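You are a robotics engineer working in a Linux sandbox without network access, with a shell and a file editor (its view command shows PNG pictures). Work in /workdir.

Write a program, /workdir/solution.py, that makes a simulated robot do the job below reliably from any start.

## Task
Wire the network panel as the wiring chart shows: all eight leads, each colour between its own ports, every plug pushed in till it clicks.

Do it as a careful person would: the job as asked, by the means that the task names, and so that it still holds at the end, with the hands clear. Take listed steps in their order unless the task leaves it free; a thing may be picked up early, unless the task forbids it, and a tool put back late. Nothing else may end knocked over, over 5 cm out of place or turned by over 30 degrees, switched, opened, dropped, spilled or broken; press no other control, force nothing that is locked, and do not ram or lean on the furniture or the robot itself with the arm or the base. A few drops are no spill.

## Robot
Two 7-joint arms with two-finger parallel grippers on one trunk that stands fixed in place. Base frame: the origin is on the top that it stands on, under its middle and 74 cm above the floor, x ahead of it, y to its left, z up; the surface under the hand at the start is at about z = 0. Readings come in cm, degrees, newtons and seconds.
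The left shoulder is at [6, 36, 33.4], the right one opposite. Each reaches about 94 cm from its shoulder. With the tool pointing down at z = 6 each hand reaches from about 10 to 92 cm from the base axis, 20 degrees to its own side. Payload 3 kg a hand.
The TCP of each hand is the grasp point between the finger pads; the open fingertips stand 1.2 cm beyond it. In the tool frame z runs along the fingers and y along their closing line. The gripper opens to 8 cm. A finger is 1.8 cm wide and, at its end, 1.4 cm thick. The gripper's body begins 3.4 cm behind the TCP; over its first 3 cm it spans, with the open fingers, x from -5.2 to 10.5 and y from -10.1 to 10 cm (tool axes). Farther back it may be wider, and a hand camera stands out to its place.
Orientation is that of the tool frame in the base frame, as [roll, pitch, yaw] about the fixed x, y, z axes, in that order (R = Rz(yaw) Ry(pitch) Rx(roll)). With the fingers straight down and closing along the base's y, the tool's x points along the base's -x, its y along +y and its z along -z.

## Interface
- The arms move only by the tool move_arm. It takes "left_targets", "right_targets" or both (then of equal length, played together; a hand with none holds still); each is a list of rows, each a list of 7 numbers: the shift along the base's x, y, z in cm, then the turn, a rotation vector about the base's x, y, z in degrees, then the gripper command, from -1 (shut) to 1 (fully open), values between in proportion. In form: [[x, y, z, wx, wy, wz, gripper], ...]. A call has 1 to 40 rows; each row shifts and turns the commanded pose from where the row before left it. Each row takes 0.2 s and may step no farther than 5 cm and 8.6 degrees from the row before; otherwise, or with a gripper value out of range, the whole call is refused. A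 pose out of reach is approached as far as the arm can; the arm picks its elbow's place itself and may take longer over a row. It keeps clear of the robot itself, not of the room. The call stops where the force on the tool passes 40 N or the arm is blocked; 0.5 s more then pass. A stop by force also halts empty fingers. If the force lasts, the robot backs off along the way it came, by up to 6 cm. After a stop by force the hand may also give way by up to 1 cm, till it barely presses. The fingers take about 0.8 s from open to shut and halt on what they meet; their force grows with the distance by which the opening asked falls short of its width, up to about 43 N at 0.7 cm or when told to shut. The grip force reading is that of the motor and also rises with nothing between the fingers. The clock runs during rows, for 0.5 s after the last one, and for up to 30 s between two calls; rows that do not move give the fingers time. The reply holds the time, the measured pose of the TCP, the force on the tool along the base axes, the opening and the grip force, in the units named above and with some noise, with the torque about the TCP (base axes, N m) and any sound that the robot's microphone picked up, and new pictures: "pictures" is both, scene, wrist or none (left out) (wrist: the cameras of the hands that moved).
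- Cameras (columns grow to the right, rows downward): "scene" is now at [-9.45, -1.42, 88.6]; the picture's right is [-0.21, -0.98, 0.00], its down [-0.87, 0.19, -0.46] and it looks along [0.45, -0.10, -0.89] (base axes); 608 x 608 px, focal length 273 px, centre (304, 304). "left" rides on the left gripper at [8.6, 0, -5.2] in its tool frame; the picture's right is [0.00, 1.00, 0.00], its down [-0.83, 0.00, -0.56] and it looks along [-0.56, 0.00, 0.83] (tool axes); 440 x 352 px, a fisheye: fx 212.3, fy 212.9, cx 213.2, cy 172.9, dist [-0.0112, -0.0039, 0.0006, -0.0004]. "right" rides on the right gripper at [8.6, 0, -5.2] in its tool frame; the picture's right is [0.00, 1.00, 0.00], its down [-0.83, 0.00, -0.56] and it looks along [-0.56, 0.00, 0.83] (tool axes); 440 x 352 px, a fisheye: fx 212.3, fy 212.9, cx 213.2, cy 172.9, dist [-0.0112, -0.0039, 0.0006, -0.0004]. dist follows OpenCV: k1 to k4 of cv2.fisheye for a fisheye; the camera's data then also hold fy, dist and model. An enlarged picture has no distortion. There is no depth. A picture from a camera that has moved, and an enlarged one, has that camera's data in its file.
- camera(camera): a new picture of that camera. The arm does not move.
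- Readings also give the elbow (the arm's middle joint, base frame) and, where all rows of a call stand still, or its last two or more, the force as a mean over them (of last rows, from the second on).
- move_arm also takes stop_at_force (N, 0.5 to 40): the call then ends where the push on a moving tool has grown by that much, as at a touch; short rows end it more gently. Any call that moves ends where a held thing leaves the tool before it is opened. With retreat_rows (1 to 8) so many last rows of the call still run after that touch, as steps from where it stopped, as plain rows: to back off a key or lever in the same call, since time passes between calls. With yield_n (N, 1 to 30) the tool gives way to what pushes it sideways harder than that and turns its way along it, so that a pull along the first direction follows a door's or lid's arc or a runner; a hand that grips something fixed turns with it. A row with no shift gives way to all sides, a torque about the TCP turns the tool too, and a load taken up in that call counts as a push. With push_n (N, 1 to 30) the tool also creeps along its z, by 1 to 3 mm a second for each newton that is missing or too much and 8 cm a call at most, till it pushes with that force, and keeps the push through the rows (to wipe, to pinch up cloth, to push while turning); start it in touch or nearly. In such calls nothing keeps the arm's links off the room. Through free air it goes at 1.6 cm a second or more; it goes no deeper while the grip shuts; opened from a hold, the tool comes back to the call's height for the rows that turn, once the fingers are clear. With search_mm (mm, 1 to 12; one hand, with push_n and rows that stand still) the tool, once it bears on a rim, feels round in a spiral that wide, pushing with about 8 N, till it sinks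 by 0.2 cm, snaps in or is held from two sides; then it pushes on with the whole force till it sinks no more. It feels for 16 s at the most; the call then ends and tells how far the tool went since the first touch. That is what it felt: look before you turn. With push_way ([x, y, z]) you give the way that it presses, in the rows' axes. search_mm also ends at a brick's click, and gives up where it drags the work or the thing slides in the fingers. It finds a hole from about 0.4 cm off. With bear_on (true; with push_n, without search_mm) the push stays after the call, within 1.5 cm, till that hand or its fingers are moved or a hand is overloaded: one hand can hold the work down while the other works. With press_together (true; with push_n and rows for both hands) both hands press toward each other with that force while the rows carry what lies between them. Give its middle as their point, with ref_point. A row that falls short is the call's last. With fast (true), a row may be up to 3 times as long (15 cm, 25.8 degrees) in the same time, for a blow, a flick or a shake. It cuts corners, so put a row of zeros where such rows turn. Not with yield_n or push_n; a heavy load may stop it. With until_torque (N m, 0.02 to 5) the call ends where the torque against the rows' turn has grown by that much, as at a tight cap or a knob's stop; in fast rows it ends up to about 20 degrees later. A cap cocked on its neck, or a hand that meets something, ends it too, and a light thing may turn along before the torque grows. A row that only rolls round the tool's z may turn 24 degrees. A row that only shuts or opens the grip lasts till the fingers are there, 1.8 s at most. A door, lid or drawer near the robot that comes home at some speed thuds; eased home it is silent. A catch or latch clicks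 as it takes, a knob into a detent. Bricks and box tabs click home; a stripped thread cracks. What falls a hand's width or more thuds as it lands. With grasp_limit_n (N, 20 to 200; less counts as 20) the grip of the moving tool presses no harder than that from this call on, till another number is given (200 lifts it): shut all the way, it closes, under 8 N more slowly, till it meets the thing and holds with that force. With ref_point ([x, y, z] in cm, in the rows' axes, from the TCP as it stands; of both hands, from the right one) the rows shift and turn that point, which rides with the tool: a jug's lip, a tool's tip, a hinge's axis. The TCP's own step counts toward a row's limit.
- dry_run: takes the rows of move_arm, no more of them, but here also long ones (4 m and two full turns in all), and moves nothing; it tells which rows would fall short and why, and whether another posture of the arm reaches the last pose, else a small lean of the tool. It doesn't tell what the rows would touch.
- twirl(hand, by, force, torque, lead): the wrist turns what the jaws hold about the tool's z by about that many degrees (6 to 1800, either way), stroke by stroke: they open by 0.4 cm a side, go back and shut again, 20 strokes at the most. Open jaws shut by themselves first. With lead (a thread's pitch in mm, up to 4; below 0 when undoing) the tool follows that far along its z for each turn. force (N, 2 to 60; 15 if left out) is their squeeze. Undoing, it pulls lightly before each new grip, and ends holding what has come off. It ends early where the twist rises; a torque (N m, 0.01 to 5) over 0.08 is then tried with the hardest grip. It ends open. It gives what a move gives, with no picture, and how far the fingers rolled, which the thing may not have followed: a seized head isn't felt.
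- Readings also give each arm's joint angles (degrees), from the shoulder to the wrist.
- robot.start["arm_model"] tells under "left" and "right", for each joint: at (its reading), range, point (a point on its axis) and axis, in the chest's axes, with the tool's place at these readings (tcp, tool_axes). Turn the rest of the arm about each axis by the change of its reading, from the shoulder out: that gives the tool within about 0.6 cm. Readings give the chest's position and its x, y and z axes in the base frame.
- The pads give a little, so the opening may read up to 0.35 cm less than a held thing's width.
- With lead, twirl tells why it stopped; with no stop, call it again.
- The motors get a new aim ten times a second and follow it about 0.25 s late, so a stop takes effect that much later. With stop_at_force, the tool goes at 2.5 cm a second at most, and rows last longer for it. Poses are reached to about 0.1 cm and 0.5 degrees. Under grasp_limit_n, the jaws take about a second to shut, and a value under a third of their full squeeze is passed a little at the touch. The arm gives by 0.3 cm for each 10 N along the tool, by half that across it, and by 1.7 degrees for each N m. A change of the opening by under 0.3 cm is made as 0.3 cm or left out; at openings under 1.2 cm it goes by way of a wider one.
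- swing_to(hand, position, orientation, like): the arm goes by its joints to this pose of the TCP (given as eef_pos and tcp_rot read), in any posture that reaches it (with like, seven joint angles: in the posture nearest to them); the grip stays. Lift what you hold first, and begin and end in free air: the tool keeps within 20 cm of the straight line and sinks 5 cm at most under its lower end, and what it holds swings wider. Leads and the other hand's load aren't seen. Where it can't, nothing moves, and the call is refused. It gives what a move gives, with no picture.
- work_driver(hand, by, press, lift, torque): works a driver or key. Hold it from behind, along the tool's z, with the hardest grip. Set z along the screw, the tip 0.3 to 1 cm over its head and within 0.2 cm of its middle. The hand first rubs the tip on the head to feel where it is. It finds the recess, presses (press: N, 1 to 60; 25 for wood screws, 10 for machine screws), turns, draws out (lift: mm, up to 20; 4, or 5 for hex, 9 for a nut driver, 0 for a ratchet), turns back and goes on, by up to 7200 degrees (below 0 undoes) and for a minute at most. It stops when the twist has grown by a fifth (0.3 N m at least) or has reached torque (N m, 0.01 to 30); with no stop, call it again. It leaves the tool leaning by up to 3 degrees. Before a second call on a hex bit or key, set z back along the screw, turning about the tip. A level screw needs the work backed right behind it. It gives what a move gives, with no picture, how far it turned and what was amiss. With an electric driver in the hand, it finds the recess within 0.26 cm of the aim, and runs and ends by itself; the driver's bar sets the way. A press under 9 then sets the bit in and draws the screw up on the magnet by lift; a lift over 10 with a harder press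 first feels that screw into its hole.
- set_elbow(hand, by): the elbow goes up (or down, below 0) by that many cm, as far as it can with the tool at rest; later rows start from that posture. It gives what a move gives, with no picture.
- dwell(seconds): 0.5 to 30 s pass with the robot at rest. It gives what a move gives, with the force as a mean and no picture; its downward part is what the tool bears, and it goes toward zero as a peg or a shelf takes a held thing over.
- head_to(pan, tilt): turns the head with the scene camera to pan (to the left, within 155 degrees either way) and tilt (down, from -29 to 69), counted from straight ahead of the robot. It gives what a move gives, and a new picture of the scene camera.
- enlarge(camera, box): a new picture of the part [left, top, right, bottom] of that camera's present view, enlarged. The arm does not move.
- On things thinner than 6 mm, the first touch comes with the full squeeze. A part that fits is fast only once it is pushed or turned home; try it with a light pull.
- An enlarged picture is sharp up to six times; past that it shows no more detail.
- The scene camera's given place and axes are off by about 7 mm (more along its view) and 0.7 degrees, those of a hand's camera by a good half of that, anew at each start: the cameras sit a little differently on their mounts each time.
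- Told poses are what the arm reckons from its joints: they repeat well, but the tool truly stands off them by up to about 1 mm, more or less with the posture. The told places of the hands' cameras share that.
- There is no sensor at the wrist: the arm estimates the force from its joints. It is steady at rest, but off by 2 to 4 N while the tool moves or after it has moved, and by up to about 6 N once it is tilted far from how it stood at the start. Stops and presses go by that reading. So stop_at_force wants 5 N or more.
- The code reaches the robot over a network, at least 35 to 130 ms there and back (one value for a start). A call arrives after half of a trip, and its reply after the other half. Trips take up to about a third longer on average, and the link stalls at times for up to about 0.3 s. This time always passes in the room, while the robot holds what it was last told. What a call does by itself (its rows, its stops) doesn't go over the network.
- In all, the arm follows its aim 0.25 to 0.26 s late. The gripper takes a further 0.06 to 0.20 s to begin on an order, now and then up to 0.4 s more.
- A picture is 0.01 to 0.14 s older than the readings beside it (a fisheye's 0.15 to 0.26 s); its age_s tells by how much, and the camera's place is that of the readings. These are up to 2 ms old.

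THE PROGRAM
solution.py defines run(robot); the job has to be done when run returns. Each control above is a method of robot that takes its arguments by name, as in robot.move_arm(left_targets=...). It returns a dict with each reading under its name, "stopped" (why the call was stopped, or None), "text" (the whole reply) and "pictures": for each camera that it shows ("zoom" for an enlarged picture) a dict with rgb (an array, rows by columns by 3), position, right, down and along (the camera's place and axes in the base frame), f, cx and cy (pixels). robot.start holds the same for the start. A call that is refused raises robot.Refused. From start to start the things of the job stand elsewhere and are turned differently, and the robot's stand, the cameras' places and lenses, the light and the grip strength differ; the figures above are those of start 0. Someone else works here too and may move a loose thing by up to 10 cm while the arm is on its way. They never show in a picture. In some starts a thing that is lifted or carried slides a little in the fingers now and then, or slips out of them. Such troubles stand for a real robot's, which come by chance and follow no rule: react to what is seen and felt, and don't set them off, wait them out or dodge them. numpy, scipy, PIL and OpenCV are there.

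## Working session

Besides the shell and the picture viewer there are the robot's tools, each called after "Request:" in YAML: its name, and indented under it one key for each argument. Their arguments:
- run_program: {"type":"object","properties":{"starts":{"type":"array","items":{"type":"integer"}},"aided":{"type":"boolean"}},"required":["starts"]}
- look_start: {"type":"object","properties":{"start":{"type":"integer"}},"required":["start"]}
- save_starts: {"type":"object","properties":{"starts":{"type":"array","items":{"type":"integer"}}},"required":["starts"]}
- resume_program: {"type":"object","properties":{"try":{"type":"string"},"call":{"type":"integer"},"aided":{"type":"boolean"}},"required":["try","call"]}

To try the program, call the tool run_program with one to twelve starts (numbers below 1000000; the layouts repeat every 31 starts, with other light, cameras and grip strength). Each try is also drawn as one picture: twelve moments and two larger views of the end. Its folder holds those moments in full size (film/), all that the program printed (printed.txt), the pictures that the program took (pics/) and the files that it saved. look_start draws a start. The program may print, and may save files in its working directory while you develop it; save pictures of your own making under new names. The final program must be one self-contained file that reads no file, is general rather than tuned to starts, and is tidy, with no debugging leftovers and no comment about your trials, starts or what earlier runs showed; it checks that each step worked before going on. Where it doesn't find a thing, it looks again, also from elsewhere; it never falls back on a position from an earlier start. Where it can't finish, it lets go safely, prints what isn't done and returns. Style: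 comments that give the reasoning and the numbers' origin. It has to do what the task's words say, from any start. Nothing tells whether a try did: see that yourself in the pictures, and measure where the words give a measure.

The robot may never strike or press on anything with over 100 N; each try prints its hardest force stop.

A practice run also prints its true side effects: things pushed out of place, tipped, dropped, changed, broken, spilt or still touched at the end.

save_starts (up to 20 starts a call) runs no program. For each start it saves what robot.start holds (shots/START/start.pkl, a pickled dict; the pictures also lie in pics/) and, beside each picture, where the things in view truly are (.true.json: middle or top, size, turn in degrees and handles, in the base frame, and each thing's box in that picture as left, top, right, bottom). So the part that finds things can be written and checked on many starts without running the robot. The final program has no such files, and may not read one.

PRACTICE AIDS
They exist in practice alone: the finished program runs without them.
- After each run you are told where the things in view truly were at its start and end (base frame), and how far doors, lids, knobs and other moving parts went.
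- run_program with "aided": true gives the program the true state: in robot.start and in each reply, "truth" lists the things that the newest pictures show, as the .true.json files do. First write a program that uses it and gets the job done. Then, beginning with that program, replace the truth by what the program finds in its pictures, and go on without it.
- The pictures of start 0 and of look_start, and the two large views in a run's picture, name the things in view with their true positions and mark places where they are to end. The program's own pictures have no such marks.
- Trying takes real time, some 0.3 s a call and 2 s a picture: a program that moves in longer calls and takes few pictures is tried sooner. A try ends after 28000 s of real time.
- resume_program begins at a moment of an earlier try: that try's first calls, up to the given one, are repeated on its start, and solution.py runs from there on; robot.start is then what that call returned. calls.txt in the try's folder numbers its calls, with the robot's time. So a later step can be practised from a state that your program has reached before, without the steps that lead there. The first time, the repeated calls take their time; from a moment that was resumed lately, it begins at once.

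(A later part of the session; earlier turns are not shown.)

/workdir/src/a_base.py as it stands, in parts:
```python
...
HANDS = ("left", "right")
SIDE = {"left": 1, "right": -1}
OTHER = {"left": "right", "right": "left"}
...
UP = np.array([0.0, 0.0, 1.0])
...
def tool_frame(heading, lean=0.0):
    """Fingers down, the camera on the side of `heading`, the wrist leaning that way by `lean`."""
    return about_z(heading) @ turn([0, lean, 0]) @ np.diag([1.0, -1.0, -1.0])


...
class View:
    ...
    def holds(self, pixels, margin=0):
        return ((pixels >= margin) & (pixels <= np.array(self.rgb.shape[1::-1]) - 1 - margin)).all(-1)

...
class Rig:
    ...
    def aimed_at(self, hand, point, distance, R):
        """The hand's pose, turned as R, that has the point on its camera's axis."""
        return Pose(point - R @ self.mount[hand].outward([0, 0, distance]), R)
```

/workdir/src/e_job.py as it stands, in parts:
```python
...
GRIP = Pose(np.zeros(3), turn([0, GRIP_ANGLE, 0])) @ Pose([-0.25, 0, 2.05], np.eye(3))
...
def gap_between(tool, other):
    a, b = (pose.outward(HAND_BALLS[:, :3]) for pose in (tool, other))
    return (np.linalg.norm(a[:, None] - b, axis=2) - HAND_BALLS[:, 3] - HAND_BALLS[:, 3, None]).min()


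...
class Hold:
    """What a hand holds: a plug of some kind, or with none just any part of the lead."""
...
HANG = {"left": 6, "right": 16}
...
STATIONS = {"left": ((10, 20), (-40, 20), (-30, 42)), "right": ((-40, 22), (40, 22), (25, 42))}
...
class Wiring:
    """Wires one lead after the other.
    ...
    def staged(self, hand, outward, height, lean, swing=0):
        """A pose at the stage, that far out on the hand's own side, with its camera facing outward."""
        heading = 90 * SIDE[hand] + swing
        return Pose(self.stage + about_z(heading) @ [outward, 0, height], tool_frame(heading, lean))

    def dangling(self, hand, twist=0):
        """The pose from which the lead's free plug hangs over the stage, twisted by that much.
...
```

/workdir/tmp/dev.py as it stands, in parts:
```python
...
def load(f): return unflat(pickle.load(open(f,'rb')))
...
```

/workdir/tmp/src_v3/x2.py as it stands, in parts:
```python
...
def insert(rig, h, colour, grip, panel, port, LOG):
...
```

```bash
cd /workdir && python tmp/lg.py 024_start76 0 2000 | tail -n 3 | fold -w 4000; echo; echo; python tmp/lg.py 024_start75 0 2000 | fold -w 4000
```

```text
622s == SUPPLY B L power 0 | == ROUTER POWER R power 0 | c420 gripped L power lean 0 skew 0 [37.6 22.3 1.5] 1.05 [(0.88, 0.0)] | no reach <genexpr> {'L': [30.0, 21.0, 42.0]} | c431 hang R [0.4 -0.4 16.3] ax[-1. 1.] hd5 [(0.66, 0.7, 0.83, 0.04)] | plan c0.4 hd-90 roll-16 gap13  | gR(0.27,-1.95) 0.77 | c449 hang L [-0.7 -0. 6.3] ax[-4. -10.] hd12 [(0.54, 0.62, 0.8, 0.03)] | plan c0.3 hd106 roll12 gap10  | gL(0.19,-2.01) 0.75 | gR(0.49,-1.98) 0.82 | port [-0.1 0.04] | p20 d0.9 t-0 SNAP[0.04 -0.03] | gL(0.23,-2.03) 0.78 | port [-0.07 0.06] | p20 d0.92 t-0 SNAP[-0.08 0.01] | panel [-0. 0.02] -0.0 chart [24. 1.] | 
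716s == SUPPLY C L power 0 | == LOCK HUB POWER R power 0 | 
716s == LOCK HUB POWER L power 0 | == SUPPLY C R power 0 | c481 gripped L power lean 0 skew 0 [55. 15.1 1.6] 1.05 [(0.82, 0.0)] | c492 hang R [0.6 -0.6 16.2] ax[-0. 1.] hd1 [(0.65, 0.72, 0.83, 0.04)] | plan c0.5 hd-90 roll-16 gap13  | gR(0.63,-2.04) 0.79 | c510 hang L [-0.5 0.8 6.2] ax[0. -7.] hd5 [(0.58, 0.69, 0.82, 0.03)] | plan c0.4 hd125 roll12 gap9  | gL(0.67,-2.2) 0.79 | c518 the arm would meet the other arm; short by 3.6 cm and 0.0 de | short carry_to_port L [23.8 -29.8 10.4] | short carry_to_port R [25.6 -44.6 16.3] | c518 !! a hand fell short of its aim | c523 the arm would meet the other arm; short by 3.5 cm and 0.0 de | short carry_to_port L [23.8 -29.8 10.4] | short carry_to_port R [25.6 -44.6 16.3] | c523 !! a hand fell short of its aim | c528 the arm would meet the other arm; short by 3.5 cm and 0.0 de | short carry_to_port L [23.8 -29.8 10.4] | short carry_to_port R [25.6 -44.6 16.3] | c528 !! a hand fell short of its aim | c533 the arm would meet the other arm; short by 0.4 cm and 0.0 de | short hand_over L [45.4 20.7 12.3] | short hand_over R [45.4 11.5 29.1] | laid out | c550 gripped R power lean 0 skew 0 [54.9 -65.5 1.6] 1.02 [(0.94, 0.0)] | c574 hang L none [(0.54, 0.49, 0.79, 0.03), (0.54, 0.27, 0.75, 0.03), (0.56, 0.32, 0.72, 0.02)] | c574 !! no plug was seen hanging still | c586 hang L [-3. -2.9 7.6] ax[-3. -16.] hd-7 [(0.5, 0.6, 0.72, 0.03)] | plan c0.3 hd89 roll4 gap12  | gL(0.51,-1.99) 0.77 | c604 hang R [-1.2 0.2 16.7] ax[-12. 23.] hd-19 [(0.54, 0.81, 0.84, 0.03)] | plan c0.1 hd-90 roll0 gap12  | gR(0.47,-1.79) 0.77 | laid out | panel [-0. 0.02] -0.0 chart [24. 1.] | c623 !! not plugged in: MODEM POWER, SUPPLY A, SUPPLY C, SUPPLY D, DOORBELL PO | wall 2476 {'move_arm': 1883, 'enlarge':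 311, 'swing_to': 55, 'dry_run': 48, 'dwell': 136}


chart [21.8 -2.2 -3.2] 5.3 0.3 | 
45s == THERMOSTAT USB L usb 0 | == ROUTER USB R usb 0 | c36 gripped R usb lean 0 skew 0 [20.8 16.1 1.5] 1.48 [(0.98, 0.0)] | c47 hang L [0.3 0.4 6.2] ax[1. -3.] hd-96 [(0.86, 0.82, 0.86, 0.06)] | plan c0.4 hd85 roll-16 gap13  | gL(0.57,-2.35) 0.83 | c60 the arm would meet the other arm; short by 0.5 cm and 2.0 de | short see_hanging R [37.2 14.1 32.6] | c65 hang R [0.3 -0.3 15.9] ax[5. 9.] hd-101 [(0.82, 0.83, 0.82, 0.04)] | plan c0.2 hd-102 roll-0 gap11  | gR(0.91,-2.08) 0.8 | gL(0.69,-2.37) 0.82 | port [0.05 0.07] | p20 d0.57 t-1 | p28 d1.01 t-1 SNAP[0.18 0.02] | gR(0.83,-2.21) 0.81 | port [-0.12 0.] | p20 d0.35 t-0 | p20s d0.87 t0 SNAP[0.44 0.05] | panel [-0.03 -0.01] 0.0 chart [21.7 -2.2] | 
152s == ROUTER LAN 2 L lan 0 | == LOCK HUB LAN R lan 0 | 
152s == LOCK HUB LAN L lan 0 | == ROUTER LAN 2 R lan 0 | c98 gripped R lan lean 0 skew 0 [48.7 -48.2 1.5] 1.4 [(0.94, 0.0)] | c108 hang L [2. 0.2 5.7] ax[7. -5.] hd-113 [(0.9, 0.72, 0.85, 0.05)] | plan c0.8 hd68 roll-8 gap13  | gL(0.59,-2.46) 0.84 | c121 the arm would meet the other arm; short by 1.4 cm and 5.0 de | short see_hanging R [37.1 14.1 32.6] | c126 hang R [2.4 0.7 15.6] ax[2. 17.] hd-39 [(0.86, 0.65, 0.83, 0.05)] | twist 0 > -80 cost 4.2 | c130 the arm would meet the other arm; short by 1.2 cm and 6.0 de | short see_hanging R [37.1 14.1 32.6] | c135 hang R [3.9 -0.9 15.8] ax[8. 16.] hd-66 [(0.88, 0.68, 0.85, 0.06)] | plan c0.5 hd-156 roll0 gap8 UNFIT lan across -57 | c140 !! the plug could only be gripped askew | c150 the arm would meet the other arm; short by 1.4 cm and 5.0 de | short see_hanging R [34.6 14.1 34.2] | c155 hang R [1.5 1.3 15.2] ax[3. 19.] hd-36 [(0.85, 0.66, 0.89, 0.03)] | twist 0 > -100 cost 4.2 | c159 the arm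 would meet the other arm; short by 0.7 cm and 3.0 de | short see_hanging R [34.6 14.1 34.2] | c164 hang R [4.1 -1.2 15.8] ax[10. 17.] hd-64 [(0.83, 0.6, 0.81, 0.03)] | plan c0.7 hd-67 roll0 gap10 rise4  | gR(-0.17,-1.77) 0.86 | c173 the arm would meet the other arm; short by 4.4 cm and 0.0 de | short carry_to_port L [22.9 -29.7 11.] | short carry_to_port R [26.2 -44.8 16.2] | c173 !! a hand fell short of its aim | c178 the arm would meet the other arm; short by 2.3 cm and 0.0 de | short carry_to_port L [22.9 -29.7 11.] | short carry_to_port R [26.2 -44.8 16.2] | c178 !! a hand fell short of its aim | c183 the arm would meet the other arm; short by 2.3 cm and 0.0 de | short carry_to_port L [22.9 -29.7 11.] | short carry_to_port R [26.2 -44.8 16.2] | c183 !! a hand fell short of its aim | laid out | c208 gripped R lan across lean -25 skew 0 [43.5 -44.9 1.5] 1.21 [(0.97, 0.0)] | c218 hang L [-5.8 0.4 9.7] ax[-28. -30.] hd-98 [(0.82, 0.61, 0.89, 0.03)] | twist -90 > -60 cost 1.5 | c227 hang L [-5.3 -0.7 8.9] ax[-22. -34.] hd-86 [(0.79, 0.58, 0.84, 0.03)] | plan c0.7 hd88 roll-16 gap15  | gL(-0.05,-2.08) 0.84 | c240 the arm would meet the other arm; short by 1.6 cm and 6.0 de | short see_hanging R [35.8 14.8 34.9] | c245 hang R [-1.8 0.9 16.1] ax[6. 35.] hd-51 [(0.86, 0.72, 0.88, 0.04)] | plan c1.0 hd-65 roll-0 gap11 rise2  | gR(0.13,-2.09) 0.84 | c254 the arm would meet the other arm; short by 0.6 cm and 0.0 de | short carry_to_port L [22.3 -29.8 10.6] | short carry_to_port R [26.2 -44.8 16.2] | c254 !! a hand fell short of its aim | c259 the arm would meet the other arm; short by 1.7 cm and 0.0 de | short carry_to_port L [22.3 -29.8 10.6] | short carry_to_port R [26.2 -44.8 16.2] | c259 !! a hand fell short of its aim | c264 the arm would meet the other arm; short by 1.7 cm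 and 0.0 de | short carry_to_port L [22.3 -29.8 10.6] | short carry_to_port R [26.2 -44.8 16.2] | c264 !! a hand fell short of its aim | laid out | short grip_lying R [46.9 -45.3 1.5] | c287 gripped R lan across lean -25 skew 0 [46.8 -45.2 1.5] 1.25 [(0.96, 0.0)] | c298 hang L [-4.7 -0.2 10.1] ax[19. -32.] hd-32 [(0.85, 0.61, 0.89, 0.04)] | no reach choose_grip {'L': [41.0, 28.0, 28.0], 'R': [41.0, 14.0, 28.0]} | no reach choose_grip {'L': [41.0, 28.0, 28.0], 'R': [41.0, 14.0, 28.0]} | no reach choose_grip {'L': [41.0, 28.0, 28.0], 'R': [41.0, 14.0, 28.0]} | plan c0.6 hd53 roll16 gap8 UNFIT lan across -57 | c306 !! the plug could only be gripped askew | c321 hang R [-0.3 1.8 17.1] ax[-35. 3.] hd-108 [(0.9, 0.72, 0.83, 0.04)] | plan c1.6 hd-113 roll8 gap4  | gR(0.27,-1.78) 0.83 | c339 hang L [-3.1 -1.8 7.6] ax[14. -30.] hd-18 [(0.89, 0.59, 0.81, 0.03)] | no reach choose_grip {'L': [41.0, 29.0, 27.0], 'R': [41.0, 15.0, 27.0]} | plan c1.0 hd72 roll0 gap9 UNFIT lan across -57 | c345 !! the plug could only be gripped askew | c360 hang L [-3. -2. 7.4] ax[14. -30.] hd-16 [(0.89, 0.69, 0.82, 0.05)] | twist 0 > -20 cost 1.3 | c369 hang L [-3. -2.1 7.4] ax[14. -30.] hd-16 [(0.88, 0.67, 0.82, 0.03)] | twist -20 > -40 cost 1.3 | c378 hang
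 L [-3. -2.1 7.4] ax[14. -30.] hd-16 [(0.89, 0.66, 0.82, 0.03)] | no reach choose_grip {'L': [44.0, 28.0, 28.0], 'R': [44.0, 14.0, 28.0]} | plan c1.3 hd74 roll-0 gap9 UNFIT lan across -57 | c384 !! the plug could only be gripped askew | laid out | panel [-0.03 -0.01] 0.0 chart [21.7 -2.2] | 
623s == ROUTER LAN 2 L lan 0 | == LOCK HUB LAN R lan 0 | 
623s == LOCK HUB LAN L lan 0 | == ROUTER LAN 2 R lan 0 | c408 gripped R None lean 0 skew 0 [40.6 -52.7 1.6] 1.79 [(0.91, 0.13)] | laid out | c422 gripped R None lean 0 skew 0 [43.6 -47.6 1.4] 1.83 [(0.98, 0.0)] | laid out | c436 gripped R lan lean 0 skew 0 [53.2 -61.5 1.5] 1.44 [(0.99, 0.0), (0.3, 0.17)] | c447 hang L [3.3 -3.5 7.9] ax[-9. -24.] hd-34 [(0.9, 0.72, 0.77, 0.05)] | plan c0.4 hd143 roll0 gap8  | gL(0.09,-2.13) 0.84 | c465 hang R [-1.5 1.5 16.4] ax[-3. 32.] hd-22 [(0.89, 0.66, 0.89, 0.05)] | twist 0 > -100 cost 4.1 | c474 hang R [1.4 0.1 16.6] ax[13. 29.] hd-54 [(0.88, 0.65, 0.82, 0.04)] | plan c1.1 hd-144 roll0 gap9 rise1 UNFIT lan across -57 | c480 !! the plug could only be gripped askew | c495 hang R [-1.3 2.3 16.8] ax[-3. 35.] hd-17 [(0.88, 0.7, 0.88, 0.04)] | twist 0 > -100 cost 4.1 | c504 hang R [2.1 0.4 16.9] ax[11. 32.] hd-42 [(0.88, 0.73, 0.87, 0.02)] | plan c4.2 hd-132 roll-0 gap10 UNFIT lan across -57 | c509 !! the plug could only be gripped askew | c524 hang R [-1.2 2.1 16.8] ax[-2. 34.] hd-16 [(0.88, 0.66, 0.88, 0.03)] | twist 0 > -100 cost 4.1 | c533 hang R [2. 0.4 16.9] ax[11. 32.] hd-41 [(0.88, 0.72, 0.85, 0.04)] | plan c4.2 hd-131 roll0 gap10 UNFIT lan across -57 | c538 !! the plug could only be gripped askew | c553 hang R [-1.1 1.6 16.8] ax[-3. 33.] hd-16 [(0.89, 0.72, 0.88, 0.05)] | twist 0 > -100 cost 4.1 | c562 hang R [2.2 0.4 16.9] ax[11. 32.] hd-40 [(0.88, 0.71, 0.83, 0.07)] | plan c4.2 hd-130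 roll-0 gap10 rise1 UNFIT lan across -57 | c568 !! the plug could only be gripped askew | laid out | panel [-0.03 -0.01] 0.0 chart [21.7 -2.2] | c586 !! not plugged in: MODEM LAN, MODEM POWER, SUPPLY A, SUPPLY B, SUPPLY C,  | wall 2395 {'move_arm': 1802, 'enlarge': 295, 'swing_to': 65, 'dry_run': 38, 'dwell': 159}
```

```bash
cd /workdir && ls runs | tail -8; ls runs/024_start75; grep -n -i "stop\|force" runs/024_start75/printed.txt | cut -c1-250 | head -20; cat src/x9.py
```

```text
023_start62
023_start63
023_start66
023_start68
024_start75
024_start76
024_start79
024_start80
calls.txt
film
film.png
log.pkl
pics
printed.txt
solution.py
105:[460s c286] STOP stopped in row 3 (right hand): the force on the tool passed its limit at 40 N (the readings are from after the


# ======== development only
import pickle, time, traceback, sys
LOG = []
def flat(o):
    if isinstance(o, (View, Pose)): return {'_': type(o).__name__, **{k: flat(v) for k, v in o.__dict__.items()}}
    if isinstance(o, dict): return {k: flat(v) for k, v in o.items()}
    if isinstance(o, (list, tuple)): return [flat(v) for v in o]
    return o
def dgrip(g):
    t = g.inward([0,0,0]); return f"a{np.degrees(np.arctan2(g.R[0,2], g.R[2,2])):.1f} tcp{t.round(2)}"
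def descr(p):
    z=p.R[:,2]; return f"{p.p.round(1)} ax{np.degrees(z[:2]).round(0)} hd{heading_of(p.R[:,0]):.0f}"
JOB = []
def P(*a): print(f"[{JOB[0].rig.reply['clock']:.0f}s c{JOB[0].rig.n}]", *a)
_call = Rig.call
def call(self, control, **a):
    was = np.round(self.reply[a['hand'] + '_joint angles']).astype(int) if 'hand' in a else 0
    self.n = getattr(self, 'n', 0) + 1; t = time.time(); r = _call(self, control, **a)
    self.spent = getattr(self, 'spent', {}); self.spent[control] = round(self.spent.get(control, 0) + time.time() - t)
    if control == 'swing_to': P('swing', a['hand'], was, np.round(r[a['hand'] + '_joint angles']).astype(int))
    for l in r['text'].splitlines():
        if l.startswith('heard') and 'snap' not in l: P(l)
    if control != 'dry_run' and r['stopped'] and 'sank' not in r['stopped']: P('STOP', r['stopped'][:110])
    return r
Rig.call = call
_reaches = Rig.reaches
def reaches(self, paths):
    ok = _reaches(self, paths)
    if not ok and sys._getframe(1).f_code.co_name != 'way_to': P('no reach', sys._getframe(1).f_code.co_name, {h: p[-1].p.round(0).tolist() for h, p in paths.items()})
    return ok
Rig.reaches = reaches
_move = Rig.move
def move(self, paths, *a, **k):
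    ok = _move(self, paths, *a, **k)
    if not ok:
        P('  text:', ' | '.join(l for l in self.reply['text'].splitlines() if not l.startswith(('left_', 'right_', 'clock', 'chest', 'head', 'stop', 'heard')) and 'allow' not in l)[:250])
        for h, p in paths.items(): P('short', sys._getframe(2 if sys._getframe(1).f_code.co_name == 'go' else 1).f_code.co_name, h, p[-1].p.round(1), (self.pose(h).p - p[-1].p).round(1), turn_between(p[-1].R, self.pose(h).R).round(0), np.round(self.reply['left_joint angles']).astype(int), np.round(self.reply['right_joint angles']).astype(int))
    return ok
Rig.move = move
_look = Rig.look
def look(self, name, point, radius):
    v = _look(self, name, point, radius); j = JOB[0]
    LOG.append(dict(tag=sys._getframe(1).f_code.co_name, name=name, view=v, point=np.array(point), n=self.n, colour=getattr(j, 'colour', None),
                    tool=self.pose(name) if name != 'scene' else None, truth=self.reply.get('truth'), fits=[]))
    return v
Rig.look = look
_fit = fit_plug
def fit_plug(sights, guess, *a, **k):
    r = _fit(sights, guess, *a, **k); LOG[-1]['fits'].append((sights[0].kind, guess, *r)); return r
_press = Rig.press
def press(self, hand, way, force, rows, **o):
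    n = self.heard('snap'); _press(self, hand, way, force, rows, **o); j = JOB[0]
    e = j.seat(hand).inverse() @ self.pose(hand) @ j.holds[hand].grip
    P('   press', force, 'search' if 'search_mm' in o else '', 'off', e.p[:2].round(2), 'depth', round(j.depth(hand), 2), turn_between(np.eye(3), e.R).round(1), 'SNAP' if self.heard('snap') > n else '')
Rig.press = press
def wrapm(name, after):
    f = getattr(Wiring, name)
    def g(self, *a, **k):
        r = f(self, *a, **k); after(self, r, *a); return r
    setattr(Wiring, name, g)
wrapm('calibrate', lambda s, r, h, _: P('calib', h, r, s.rig.camera_error[h].round(2), s.panel[h].p.round(2) if r else '', s.rig.gains[h].round(2), s.rig.reply[h+'_joint angles']))
wrapm('survey', lambda s, r: P('chart', s.panel['left'].inward(s.chart.p).round(1), round(heading_of(s.panel['left'].R[:,0]),1), round(heading_of(s.chart.R[:,0]),1)))
wrapm('choose_seat', lambda s, r, h, p: P('==', p, h, *r))
def sp(s, r, v, kind, *a): LOG[-1].setdefault('spots', []).append((kind, r))
wrapm('spots', sp)
wrapm('grip_lying', lambda s, r, t, k, h, l, sk: P(' gripped', h, s.holds[h].kind, 'lean', l, 'skew', sk, s.rig.pose(h).p.round(1), 'moved', (s.rig.pose(h).p - t.p)[:2].round(1), s.rig.width(h), [(round(a, 2), round(b, 2)) for a, b, _ in LOG[-1]['spots'][0][1][:2]]))
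_locate = locate_plug
def locate_plug(sights, middle, half):
    r = _locate(sights, middle, half); LOG[-1]['located'] = r; return r
_see = Wiring.see_hanging
def see_hanging(self, h):
    n = len(LOG)
    try:
        r = _see(self, h); LOG[-1]['cord'] = r[1]; LOG[-1]['plug'] = r[0]; LOG[-1]['want'] = self.seats[h][0]; d = descr(r[0].shifted(-self.stage)); return r
    except Trouble: d = 'none'; raise
    finally: P(' hang', h, d, [tuple(round(x, 2) for x in (e['located'][1], *max(e['fits'], key=lambda f: f[3] + f[4])[3:])) for e in LOG[n:] if e['fits']], [round(f[3], 2) for f in LOG[-1]['fits']])
Wiring.see_hanging = see_hanging
def bt(s, r, h, plug, cord, twist):
    if r != twist: P(' twist', twist, '>', r, f"cost {plan_grips(h, s.seats[h][0], plug, cord, s.rig.aim[OTHER[h]])[0][0]:.1f}")
wrapm('best_twist', bt)
def cg(s, r, h, plug, cord):
    rise, path, hold = r; t = path[-1]; c = plan_grips(h, s.seats[h][0], plug, cord, s.rig.aim[OTHER[h]])[0][0]
    P(' plan', f"c{c:.1f} hd{heading_of(camera_side(t)):.0f} roll{np.degrees(np.arcsin(t.R[:,1] @ plug.R[:,2])):.0f} gap{gap_between(t, s.rig.aim[OTHER[h]].shifted(rise * UP)):.0f}", f"rise{rise:.0f}" * int(rise > .5), '' if hold.fit_to_plug else f"UNFIT {hold.kind} {hold.level}")
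wrapm('choose_grip', cg)
_aim = Wiring.aim_at_port
def aim_at_port(self, h):
    p = self.panel[h]; _aim(self, h); P('  port', p.inward(self.panel[h].p)[:2].round(2) if LOG[-1]['name'] != 'scene' else 'unseen')
Wiring.aim_at_port = aim_at_port
def insp(s, r):
    p = s.bare[1]; q = s.panel['left']; P(' panel', p.inward(q.p)[:2].round(2), round(turn_between(p.R, q.R)[2], 1), 'chart', p.inward(s.chart.p)[:2].round(1))
wrapm('inspect', insp)
_held = fit_held
def fit_held(sight, guess):
    r = _held(sight, guess); LOG[-1]['fits'].append((sight.kind, guess, *r, 0, 0))
    P('  grip', LOG[-1]['name'], (LOG[-1]['tool'].inverse() @ r[0]).inward([0,0,0]).round(2), round(r[1], 2)); return r
wrapm('lay_out', lambda s, r, h: P(' laid out'))
wrapm('unplug', lambda s, r, h: P(' unplugged'))
_grip = Rig.grip
def grip(self, hand, opening):
    me = sys._getframe(1).f_code.co_name == 'take_hanging' and opening == 0
    if me and EXTRA: self.look(hand, (self.pose(hand) @ GRIP).outward([0,0,-1.1]), 5)
    w = _grip(self, hand, opening)
    if me: P('  shut', w)
    return w
Rig.grip = grip
_recover = Wiring.recover
def recover(self, t):
    self.rig.look('scene', [35, 5, 5], 45); _recover(self, t); P(' holds', {h: (x.kind, x.fit_to_plug) for h, x in self.holds.items()})
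Wiring.recover = recover
def save():
    j = JOB[0]; st = {k: v for k, v in j.__dict__.items() if k in ('panel', 'chart', 'stage', 'table')}
    st.update(camera_error=j.rig.camera_error, gains=j.rig.gains)
    pickle.dump(flat(dict(log=LOG, state=st)), open('log.pkl', 'wb'))
_init = Wiring.__init__
def init(self, robot): JOB.append(self); _init(self, robot); self.rig.n = 0
Wiring.__init__ = init
EXTRA = True
MOST_SECONDS = 1300
_run = run
def run(robot):
    t = time.time()
    try: _run(robot)
    except Exception: traceback.print_exc(file=sys.stdout)
    finally:
        j = JOB[0]; P('wall', round(time.time() - t), j.rig.spent)
        save()
```

```bash
cd /workdir && sed -n 100,112p runs/024_start75/printed.txt | cut -c1-330; cat tmp/t12.py; python - <<'E'
import pickle
L=pickle.load(open('runs/024_start75/log.pkl','rb'))['log']
print([(e['n'],e['tag'],e['name']) for e in L if 270<e['n']<292])
E
```

```text
[414s c264] short carry_to_port right [ 26.2 -44.8  16.2] [-0.1 -0.1  7. ] [-0. -0.  0.] [-70 -23 143 114  35  32 -39] [  -2  -29  -26  159   -5   83 -109]
green lead: a hand fell short of its aim
[415s c268]  holds {'left': ('lan', True), 'right': ('lan', True)}
[432s c273] swing left [-133   43  119  139  -39   70  -81] [ -12  -20  -10  141   -4   58 -109]
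[444s c278]  laid out
[460s c286] STOP stopped in row 3 (right hand): the force on the tool passed its limit at 40 N (the readings are from after the
[460s c286]   text: 
[460s c286] short grip_lying right [ 46.9 -45.3   1.5] [-0.1  0.1  0.1] [-0. -0.  0.] [ -12  -20  -10  141   -4   58 -109] [-11  24  -3 143  73  27  30]
[461s c287]  gripped right lan across lean -25 skew 0 [ 46.8 -45.2   1.5] moved [-0.4  0.2] 1.25 [(0.96, 0.0)]
[482s c298]  hang left [-4.7 -0.2 10.1] ax[ 19. -32.] hd-32 [(0.85, 0.61, 0.89, 0.04)] [0.6, 0.61, 0.47, 0.43, 0.42, 0.42]
[482s c299] no reach choose_grip {'left': [41.0, 28.0, 28.0], 'right': [41.0, 14.0, 28.0]}
[482s c300] no reach choose_grip {'left': [41.0, 28.0, 28.0], 'right': [41.0, 14.0, 28.0]}
[482s c301] no reach choose_grip {'left': [41.0, 28.0, 28.0], 'right': [41.0, 14.0, 28.0]}
import sys; sys.path.insert(0,'/workdir/tmp')
from dev import *
# usage: run tags(comma) from to cols cell
L=load(f'/workdir/runs/{sys.argv[1]}/log.pkl')['log']; tags=sys.argv[2].split(','); a,b=int(sys.argv[3]),int(sys.argv[4]); ims=[]
for e in L:
    if a<=e['n']<=b and (e['tag'] in tags or tags==['all']):
        v=e['view']; im=v.rgb.copy()
        if e['fits']:
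            k,g,p,q=max(e['fits'],key=lambda f:sum(f[3:5]))[:4]
            for c in v.project(p.outward(outline(v,k,p)[0])): cv2.circle(im,(int(c[0]),int(c[1])),1,(255,0,255),-1)
        for kind,sp in e.get('spots',[]):
            for sc,_,s in sp[:8]:
                c,d=v.project(np.array([s.p,s.outward([2,0,0])])).astype(int); col=(255,0,255) if kind else (0,255,255)
                cv2.arrowedLine(im,tuple(map(int,c)),tuple(map(int,d)),col,2); cv2.putText(im,f"{sc:.2f}",(int(c[0])+6,int(c[1])),0,.6,col,2)
        cv2.putText(im,f"c{e['n']} {e['tag']} {e['name']}",(3,28),0,im.shape[0]/650,(255,255,0),2); ims.append(im)
print(len(ims)); tile(ims,int(sys.argv[5]),int(sys.argv[6]),out='/workdir/tmp/'+(sys.argv[7] if len(sys.argv)>7 else 'a')+'.png')
[(280, 'pick', 'scene'), (281, 'pick', 'scene'), (284, 'grip_lying', 'right')]
```

```bash
cd /workdir && cat tmp/dev.py | head -60; cat > tmp/t35.py <<'E'
import sys; sys.path.insert(0,'/workdir/tmp')
from dev import *
import pickle
st=pickle.load(open('/workdir/shots/0/start.pkl','rb'))
class R: start=st
w=Wiring(R()); w.stage=np.array([41,21,0.])
for holder in HANDS:
  hand=OTHER[holder]
  for fine in (0,1):
    w.holds={holder: Hold('lan',1.4,GRIP) if fine else Hold('lan',1.4,level=0)}
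    hold=w.holds[holder]
    outward, drop, lean = (5.2, 20.8, 49 + hold.level) if hold.grip else (6.5, 24, max(15 + hold.level, 0))
    for sw in (-75,-60,-45,-30,0,30,45,60,75):
        g=[]
        for hp in (w.staged(holder,outward,HANG[hand]+drop,lean,sw), w.dangling(holder,2*sw)):
          for swing, l in STATIONS[hand]:
            s=w.rig.aimed_at(hand, w.stage + (HANG[hand] + 5) * UP, 24, tool_frame(90*SIDE[hand]+swing,l))
            g.append(round(gap_between(s,hp)))
        print(holder,'fine' if fine else 'table',sw,g[:3],'old',g[3:])
E
ls shots | head -3; python tmp/t35.py
```

```text
import sys, pickle, glob, importlib, numpy as np, cv2
sys.path.insert(0,'/workdir')
import types
S=types.ModuleType('S'); src=''.join(open(f).read() for f in sorted(glob.glob('/workdir/src/[a-w]_*.py'))); open('/workdir/tmp/lib.py','w').write(src)
sys.path.insert(0,'/workdir/tmp'); import lib as S
from lib import *
def unflat(o):
    if isinstance(o,dict):
        d={k:unflat(v) for k,v in o.items() if k!='_'}
        if '_' in o:
            c=getattr(S,o['_']); x=c.__new__(c); x.__dict__.update(d); return x
        return d
    if isinstance(o,list): return [unflat(v) for v in o]
    return o
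def load(f): return unflat(pickle.load(open(f,'rb')))
def tile(ims,cols,cell,out='/workdir/tmp/a.png'):
    o=[]
    for im in ims:
        s=cell/max(im.shape[:2]); im=cv2.resize(im,None,fx=s,fy=s,interpolation=cv2.INTER_AREA if s<1 else cv2.INTER_CUBIC)
        c=np.zeros((cell,cell,3),'u1'); c[:im.shape[0],:im.shape[1]]=im[:cell,:cell]; o.append(c)
    while len(o)%cols: o.append(0*o[0])
    cv2.imwrite(out,np.vstack([np.hstack(o[i:i+cols]) for i in range(0,len(o),cols)])[...,::-1])
def draw(view,kind,plug,half=3.2,size=330,src=None):
    c=view.project(plug.outward([0,0,-1.1])); k=view.f/np.linalg.norm(plug.p-view.camera.p); s=size/(2*half*k)
    M=np.array([[s,0,size/2-s*c[0]],[0,s,size/2-s*c[1]]]); im=cv2.warpAffine(view.rgb if src is None else src,M,(size,size),flags=cv2.INTER_CUBIC)
    p,n,t=outline(view,kind,plug)
    for q in view.project(plug.outward(p))@M[:,:2].T+M[:,2]: cv2.circle(im,(int(round(q[0])),int(round(q[1]))),0,(255,0,255),2)
    return im
def descr(p):
    z=p.R[:,2]; return f"{p.p.round(2)} axis {np.degrees(z[:2]).round(1)} twist {wrap(heading_of(p.R[:,1]),180):.1f}"
0
1
10
left table -75 [10, -2, 9] old [11, 5, 13]
left table -60 [11, 1, 10] old [12, 6, 14]
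left table -45 [12, 2, 12] old [11, 7, 15]
left table -30 [12, 4, 14] old [11, 8, 16]
left table 0 [9, 9, 17] old [9, 9, 17]
left table 30 [4, 12, 19] old [8, 11, 18]
left table 45 [2, 12, 18] old [7, 11, 18]
left table 60 [1, 11, 17] old [6, 12, 18]
left table 75 [-1, 10, 15] old [5, 11, 17]
left fine -75 [5, -2, 5] old [6, 4, 12]
left fine -60 [6, -1, 7] old [6, 5, 13]
left fine -45 [6, 0, 8] old [6, 6, 13]
left fine -30 [6, 1, 10] old [5, 5, 13]
left fine 0 [5, 5, 13] old [5, 5, 13]
left fine 30 [1, 6, 13] old [5, 5, 13]
left fine 45 [0, 6, 13] old [6, 6, 13]
left fine 60 [-1, 6, 13] old [5, 6, 13]
left fine 75 [-2, 5, 11] old [4, 6, 13]
right table -75 [2, 9, 16] old [8, 11, 17]
right table -60 [4, 11, 17] old [9, 11, 18]
right table -45 [6, 11, 18] old [10, 11, 18]
right table -30 [9, 11, 19] old [10, 10, 18]
right table 0 [11, 9, 17] old [11, 9, 17]
right table 30 [11, 4, 14] old [11, 7, 16]
right table 45 [9, 2, 11] old [11, 6, 15]
right table 60 [7, 1, 10] old [10, 5, 14]
right table 75 [5, -2, 8] old [9, 4, 13]
right fine -75 [-1, 5, 11] old [5, 6, 12]
right fine -60 [0, 6, 13] old [6, 5, 13]
right fine -45 [2, 6, 13] old [6, 5, 13]
right fine -30 [4, 6, 13] old [6, 4, 13]
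right fine 0 [6, 4, 13] old [6, 4, 13]
right fine 30 [6, 0, 10] old [6, 5, 13]
right fine 45 [5, -1, 8] old [6, 5, 13]
right fine 60 [3, -2, 6] old [6, 4, 12]
right fine 75 [1, -3, 5] old [6, 3, 11]
```

```bash
cd /workdir && cat > tmp/t35.py <<'E'
import sys; sys.path.insert(0,'/workdir/tmp')
from dev import *
import pickle
st=pickle.load(open('/workdir/shots/0/start.pkl','rb'))
class R: start=st
w=Wiring(R()); w.stage=np.array([41,21,0.])
for holder in HANDS:
  hand=OTHER[holder]
  for fine in (0,1):
    w.holds={holder: Hold('lan',1.4,GRIP) if fine else Hold('lan',1.4,level=0)}
    hold=w.holds[holder]
    outward, drop, lean = (5.2, 20.8, 49 + hold.level) if hold.grip else (6.5, 24, max(15 + hold.level, 0))
    for sw in (-60,-45,-30,0,30,45,60):
        hp=w.staged(holder,outward,HANG[hand]+drop,lean,sw); out=[]
        for share in (0,0.3):
          g=[]
          for swing, l in STATIONS[hand]:
            for d in range(24,40):
              s=w.rig.aimed_at(hand, w.stage + (HANG[hand] + 5) * UP, d, tool_frame(90*SIDE[hand]+swing+share*sw,l))
              if gap_between(s,hp)>4.5: break
            g.append(d)
          out.append(g)
        print(holder,'fine' if fine else 'table',sw,out)
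E
python tmp/t35.py; grep -h "short see_hanging" runs/02[2-4]*/printed.txt | cut -c1-200 | head -20; grep -h " twist " runs/02[0-4]*/printed.txt | wc -l;  grep -h " hang " runs/02[0-4]*/printed.txt | wc -l
```

```text
left table -60 [[24, 34, 24], [24, 30, 24]]
left table -45 [[24, 30, 24], [24, 26, 24]]
left table -30 [[24, 25, 24], [24, 24, 24]]
left table 0 [[24, 24, 24], [24, 24, 24]]
left table 30 [[25, 24, 24], [24, 24, 24]]
left table 45 [[30, 24, 24], [26, 24, 24]]
left table 60 [[34, 24, 24], [30, 24, 24]]
left fine -60 [[24, 35, 24], [24, 32, 24]]
left fine -45 [[24, 33, 24], [24, 30, 24]]
left fine -30 [[24, 30, 24], [24, 29, 24]]
left fine 0 [[24, 24, 24], [24, 24, 24]]
left fine 30 [[30, 24, 24], [29, 24, 24]]
left fine 45 [[33, 24, 24], [30, 24, 24]]
left fine 60 [[35, 24, 24], [32, 24, 24]]
right table -60 [[27, 24, 24], [24, 24, 24]]
right table -45 [[24, 24, 24], [24, 24, 24]]
right table -30 [[24, 24, 24], [24, 24, 24]]
right table 0 [[24, 24, 24], [24, 24, 24]]
right table 30 [[24, 27, 24], [24, 24, 24]]
right table 45 [[24, 32, 24], [24, 28, 24]]
right table 60 [[24, 35, 24], [24, 31, 24]]
right fine -60 [[31, 24, 24], [28, 24, 24]]
right fine -45 [[29, 24, 24], [26, 24, 24]]
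right fine -30 [[25, 24, 24], [24, 24, 24]]
right fine 0 [[24, 25, 24], [24, 25, 24]]
right fine 30 [[24, 31, 24], [24, 30, 24]]
right fine 45 [[24, 33, 24], [24, 31, 24]]
right fine 60 [[28, 35, 24], [24, 33, 24]]
[124s c83] short see_hanging right [38.5 18.9 32.7] [ 0.2 -0.2 -0.3] [ 0. -0.  1.] [-23 -33  29 142   8  68 -91] [ 27   8  34 119 -14  33  18]
[134s c90] short see_hanging right [38.4 19.1 32.7] [ 0.5 -0.2 -0.1] [ 1. -0.  3.] [-23 -33  29 142   8  68 -91] [ 26   8  34 119 -13  33  17]
[161s c106] short see_hanging right [51.5 14.5 32.8] [-1.7 -0.1 -0. ] [ -0.   0. -10.] [-34 -21  39 128  19  97 -84] [-120  -19  162   96   31   64  -90]
[171s c113] short see_hanging right [51.6 14.6 32.8] [-1.8 -0.1  0. ] [ -0.  -0. -12.] [-34 -21  39 128  19  97 -84] [-121  -19  163   96   30   63  -90]
[182s c120] short see_hanging right [38.6 14.4 32.8] [ 0.9 -0.2 -0.3] [ 1. -0.  4.] [-28 -39  39 145  18  59 -95] [-73  -1 129 127   1  29   2]
[183s c122] short see_hanging right [51.5 14.5 32.8] [-8.7 -0.3 -0.2] [  1.   1. -55.] [-28 -39  39 145  18  59 -95] [-78  -7 130 121  25  36 -40]
[191s c127] short see_hanging right [38.8 14.3 32.8] [ 0.7 -0.2 -0.2] [ 1. -0.  3.] [-28 -39  39 145  18  59 -95] [-71  -1 127 127   2  30   1]
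[193s c129] short see_hanging right [51.5 14.5 32.8] [-8.8 -0.3 -0.2] [  1.   1. -55.] [-28 -39  39 145  18  59 -95] [-82  -6 134 121  23  36 -39]
[206s c138] short see_hanging right [51.5 14.5 32.8] [-5.1 -0.  -0. ] [ -0.   0. -32.] [-33 -26  41 130  15  90 -86] [-92 -15 136 109  35  52 -72]
[215s c145] short see_hanging right [51.5 14.5 32.8] [-5.1  0.   0.1] [  0.   0. -32.] [-33 -26  40 130  15  90 -86] [-92 -15 136 109  36  52 -72]
[406s c256] short see_hanging right [38.5 18.5 32.6] [ 1.3 -1.1 -1.7] [ 2. -1.  8.] [ -51  -47   50  140   28   74 -108] [-54 -18 110 121  34  31 -23]
[408s c258] short see_hanging right [51.4 18.4 32.6] [-9.8 -0.8 -1.4] [  2.   1. -61.] [ -51  -47   50  140   28   74 -108] [-64 -17 117 118  37  35 -39]
[502s c314] short see_hanging left [43.5 35.6 23. ] [ 0.3  0.7 -1.7] [-3. -1. -2.] [  26  -21  -35  159   17   40 -103] [-84 -48 122  78  34  80 -52]
[98s c60] short see_hanging right [37.2 14.1 32.6] [ 0.3 -0.2 -0.4] [ 0. -0.  2.] [-31 -39  41 142  18  71 -93] [ 50  -1   8 129  -4  30   9]
[200s c121] short see_hanging right [37.1 14.1 32.6] [ 0.8 -0.6 -1. ] [ 1. -1.  4.] [ -41  -46   48  141   26   75 -100] [ 18  -1  39 131   0  27   3]
[214s c130] short see_hanging right [37.1 14.1 32.6] [ 1.  -0.4 -0.4] [ 2. -0.  6.] [ -30  -48   43  153   43   46 -114] [-16  -3  73 130   7  28  -3]
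[243s c150] short see_hanging right [34.6 14.1 34.2] [ 0.8 -0.7 -1. ] [ 2. -1.  5.] [-36 -49  43 142  24  78 -99] [ 26  -5  33 132   2  29   4]
[257s c159] short see_hanging right [34.6 14.1 34.2] [ 0.5 -0.2 -0.2] [1. 0. 3.] [ -22  -52   37  157   46   44 -116] [-70   7 130 130 -13  32  17]
[383s c240] short see_hanging right [35.8 14.8 34.9] [ 0.9 -0.7 -1.2] [ 2. -1.  5.] [ -40  -49   45  140   25   79 -102] [ 26  -4  33 130   2  30   2]
[393s c243] short see_hanging right [51.4 14.8 32.7] [-5.8  0.   0. ] [ -0.   0. -36.] [  0 -27  13 140  -2  68 -77] [-114  -10  163  111   26   46  -61]
123
332
```

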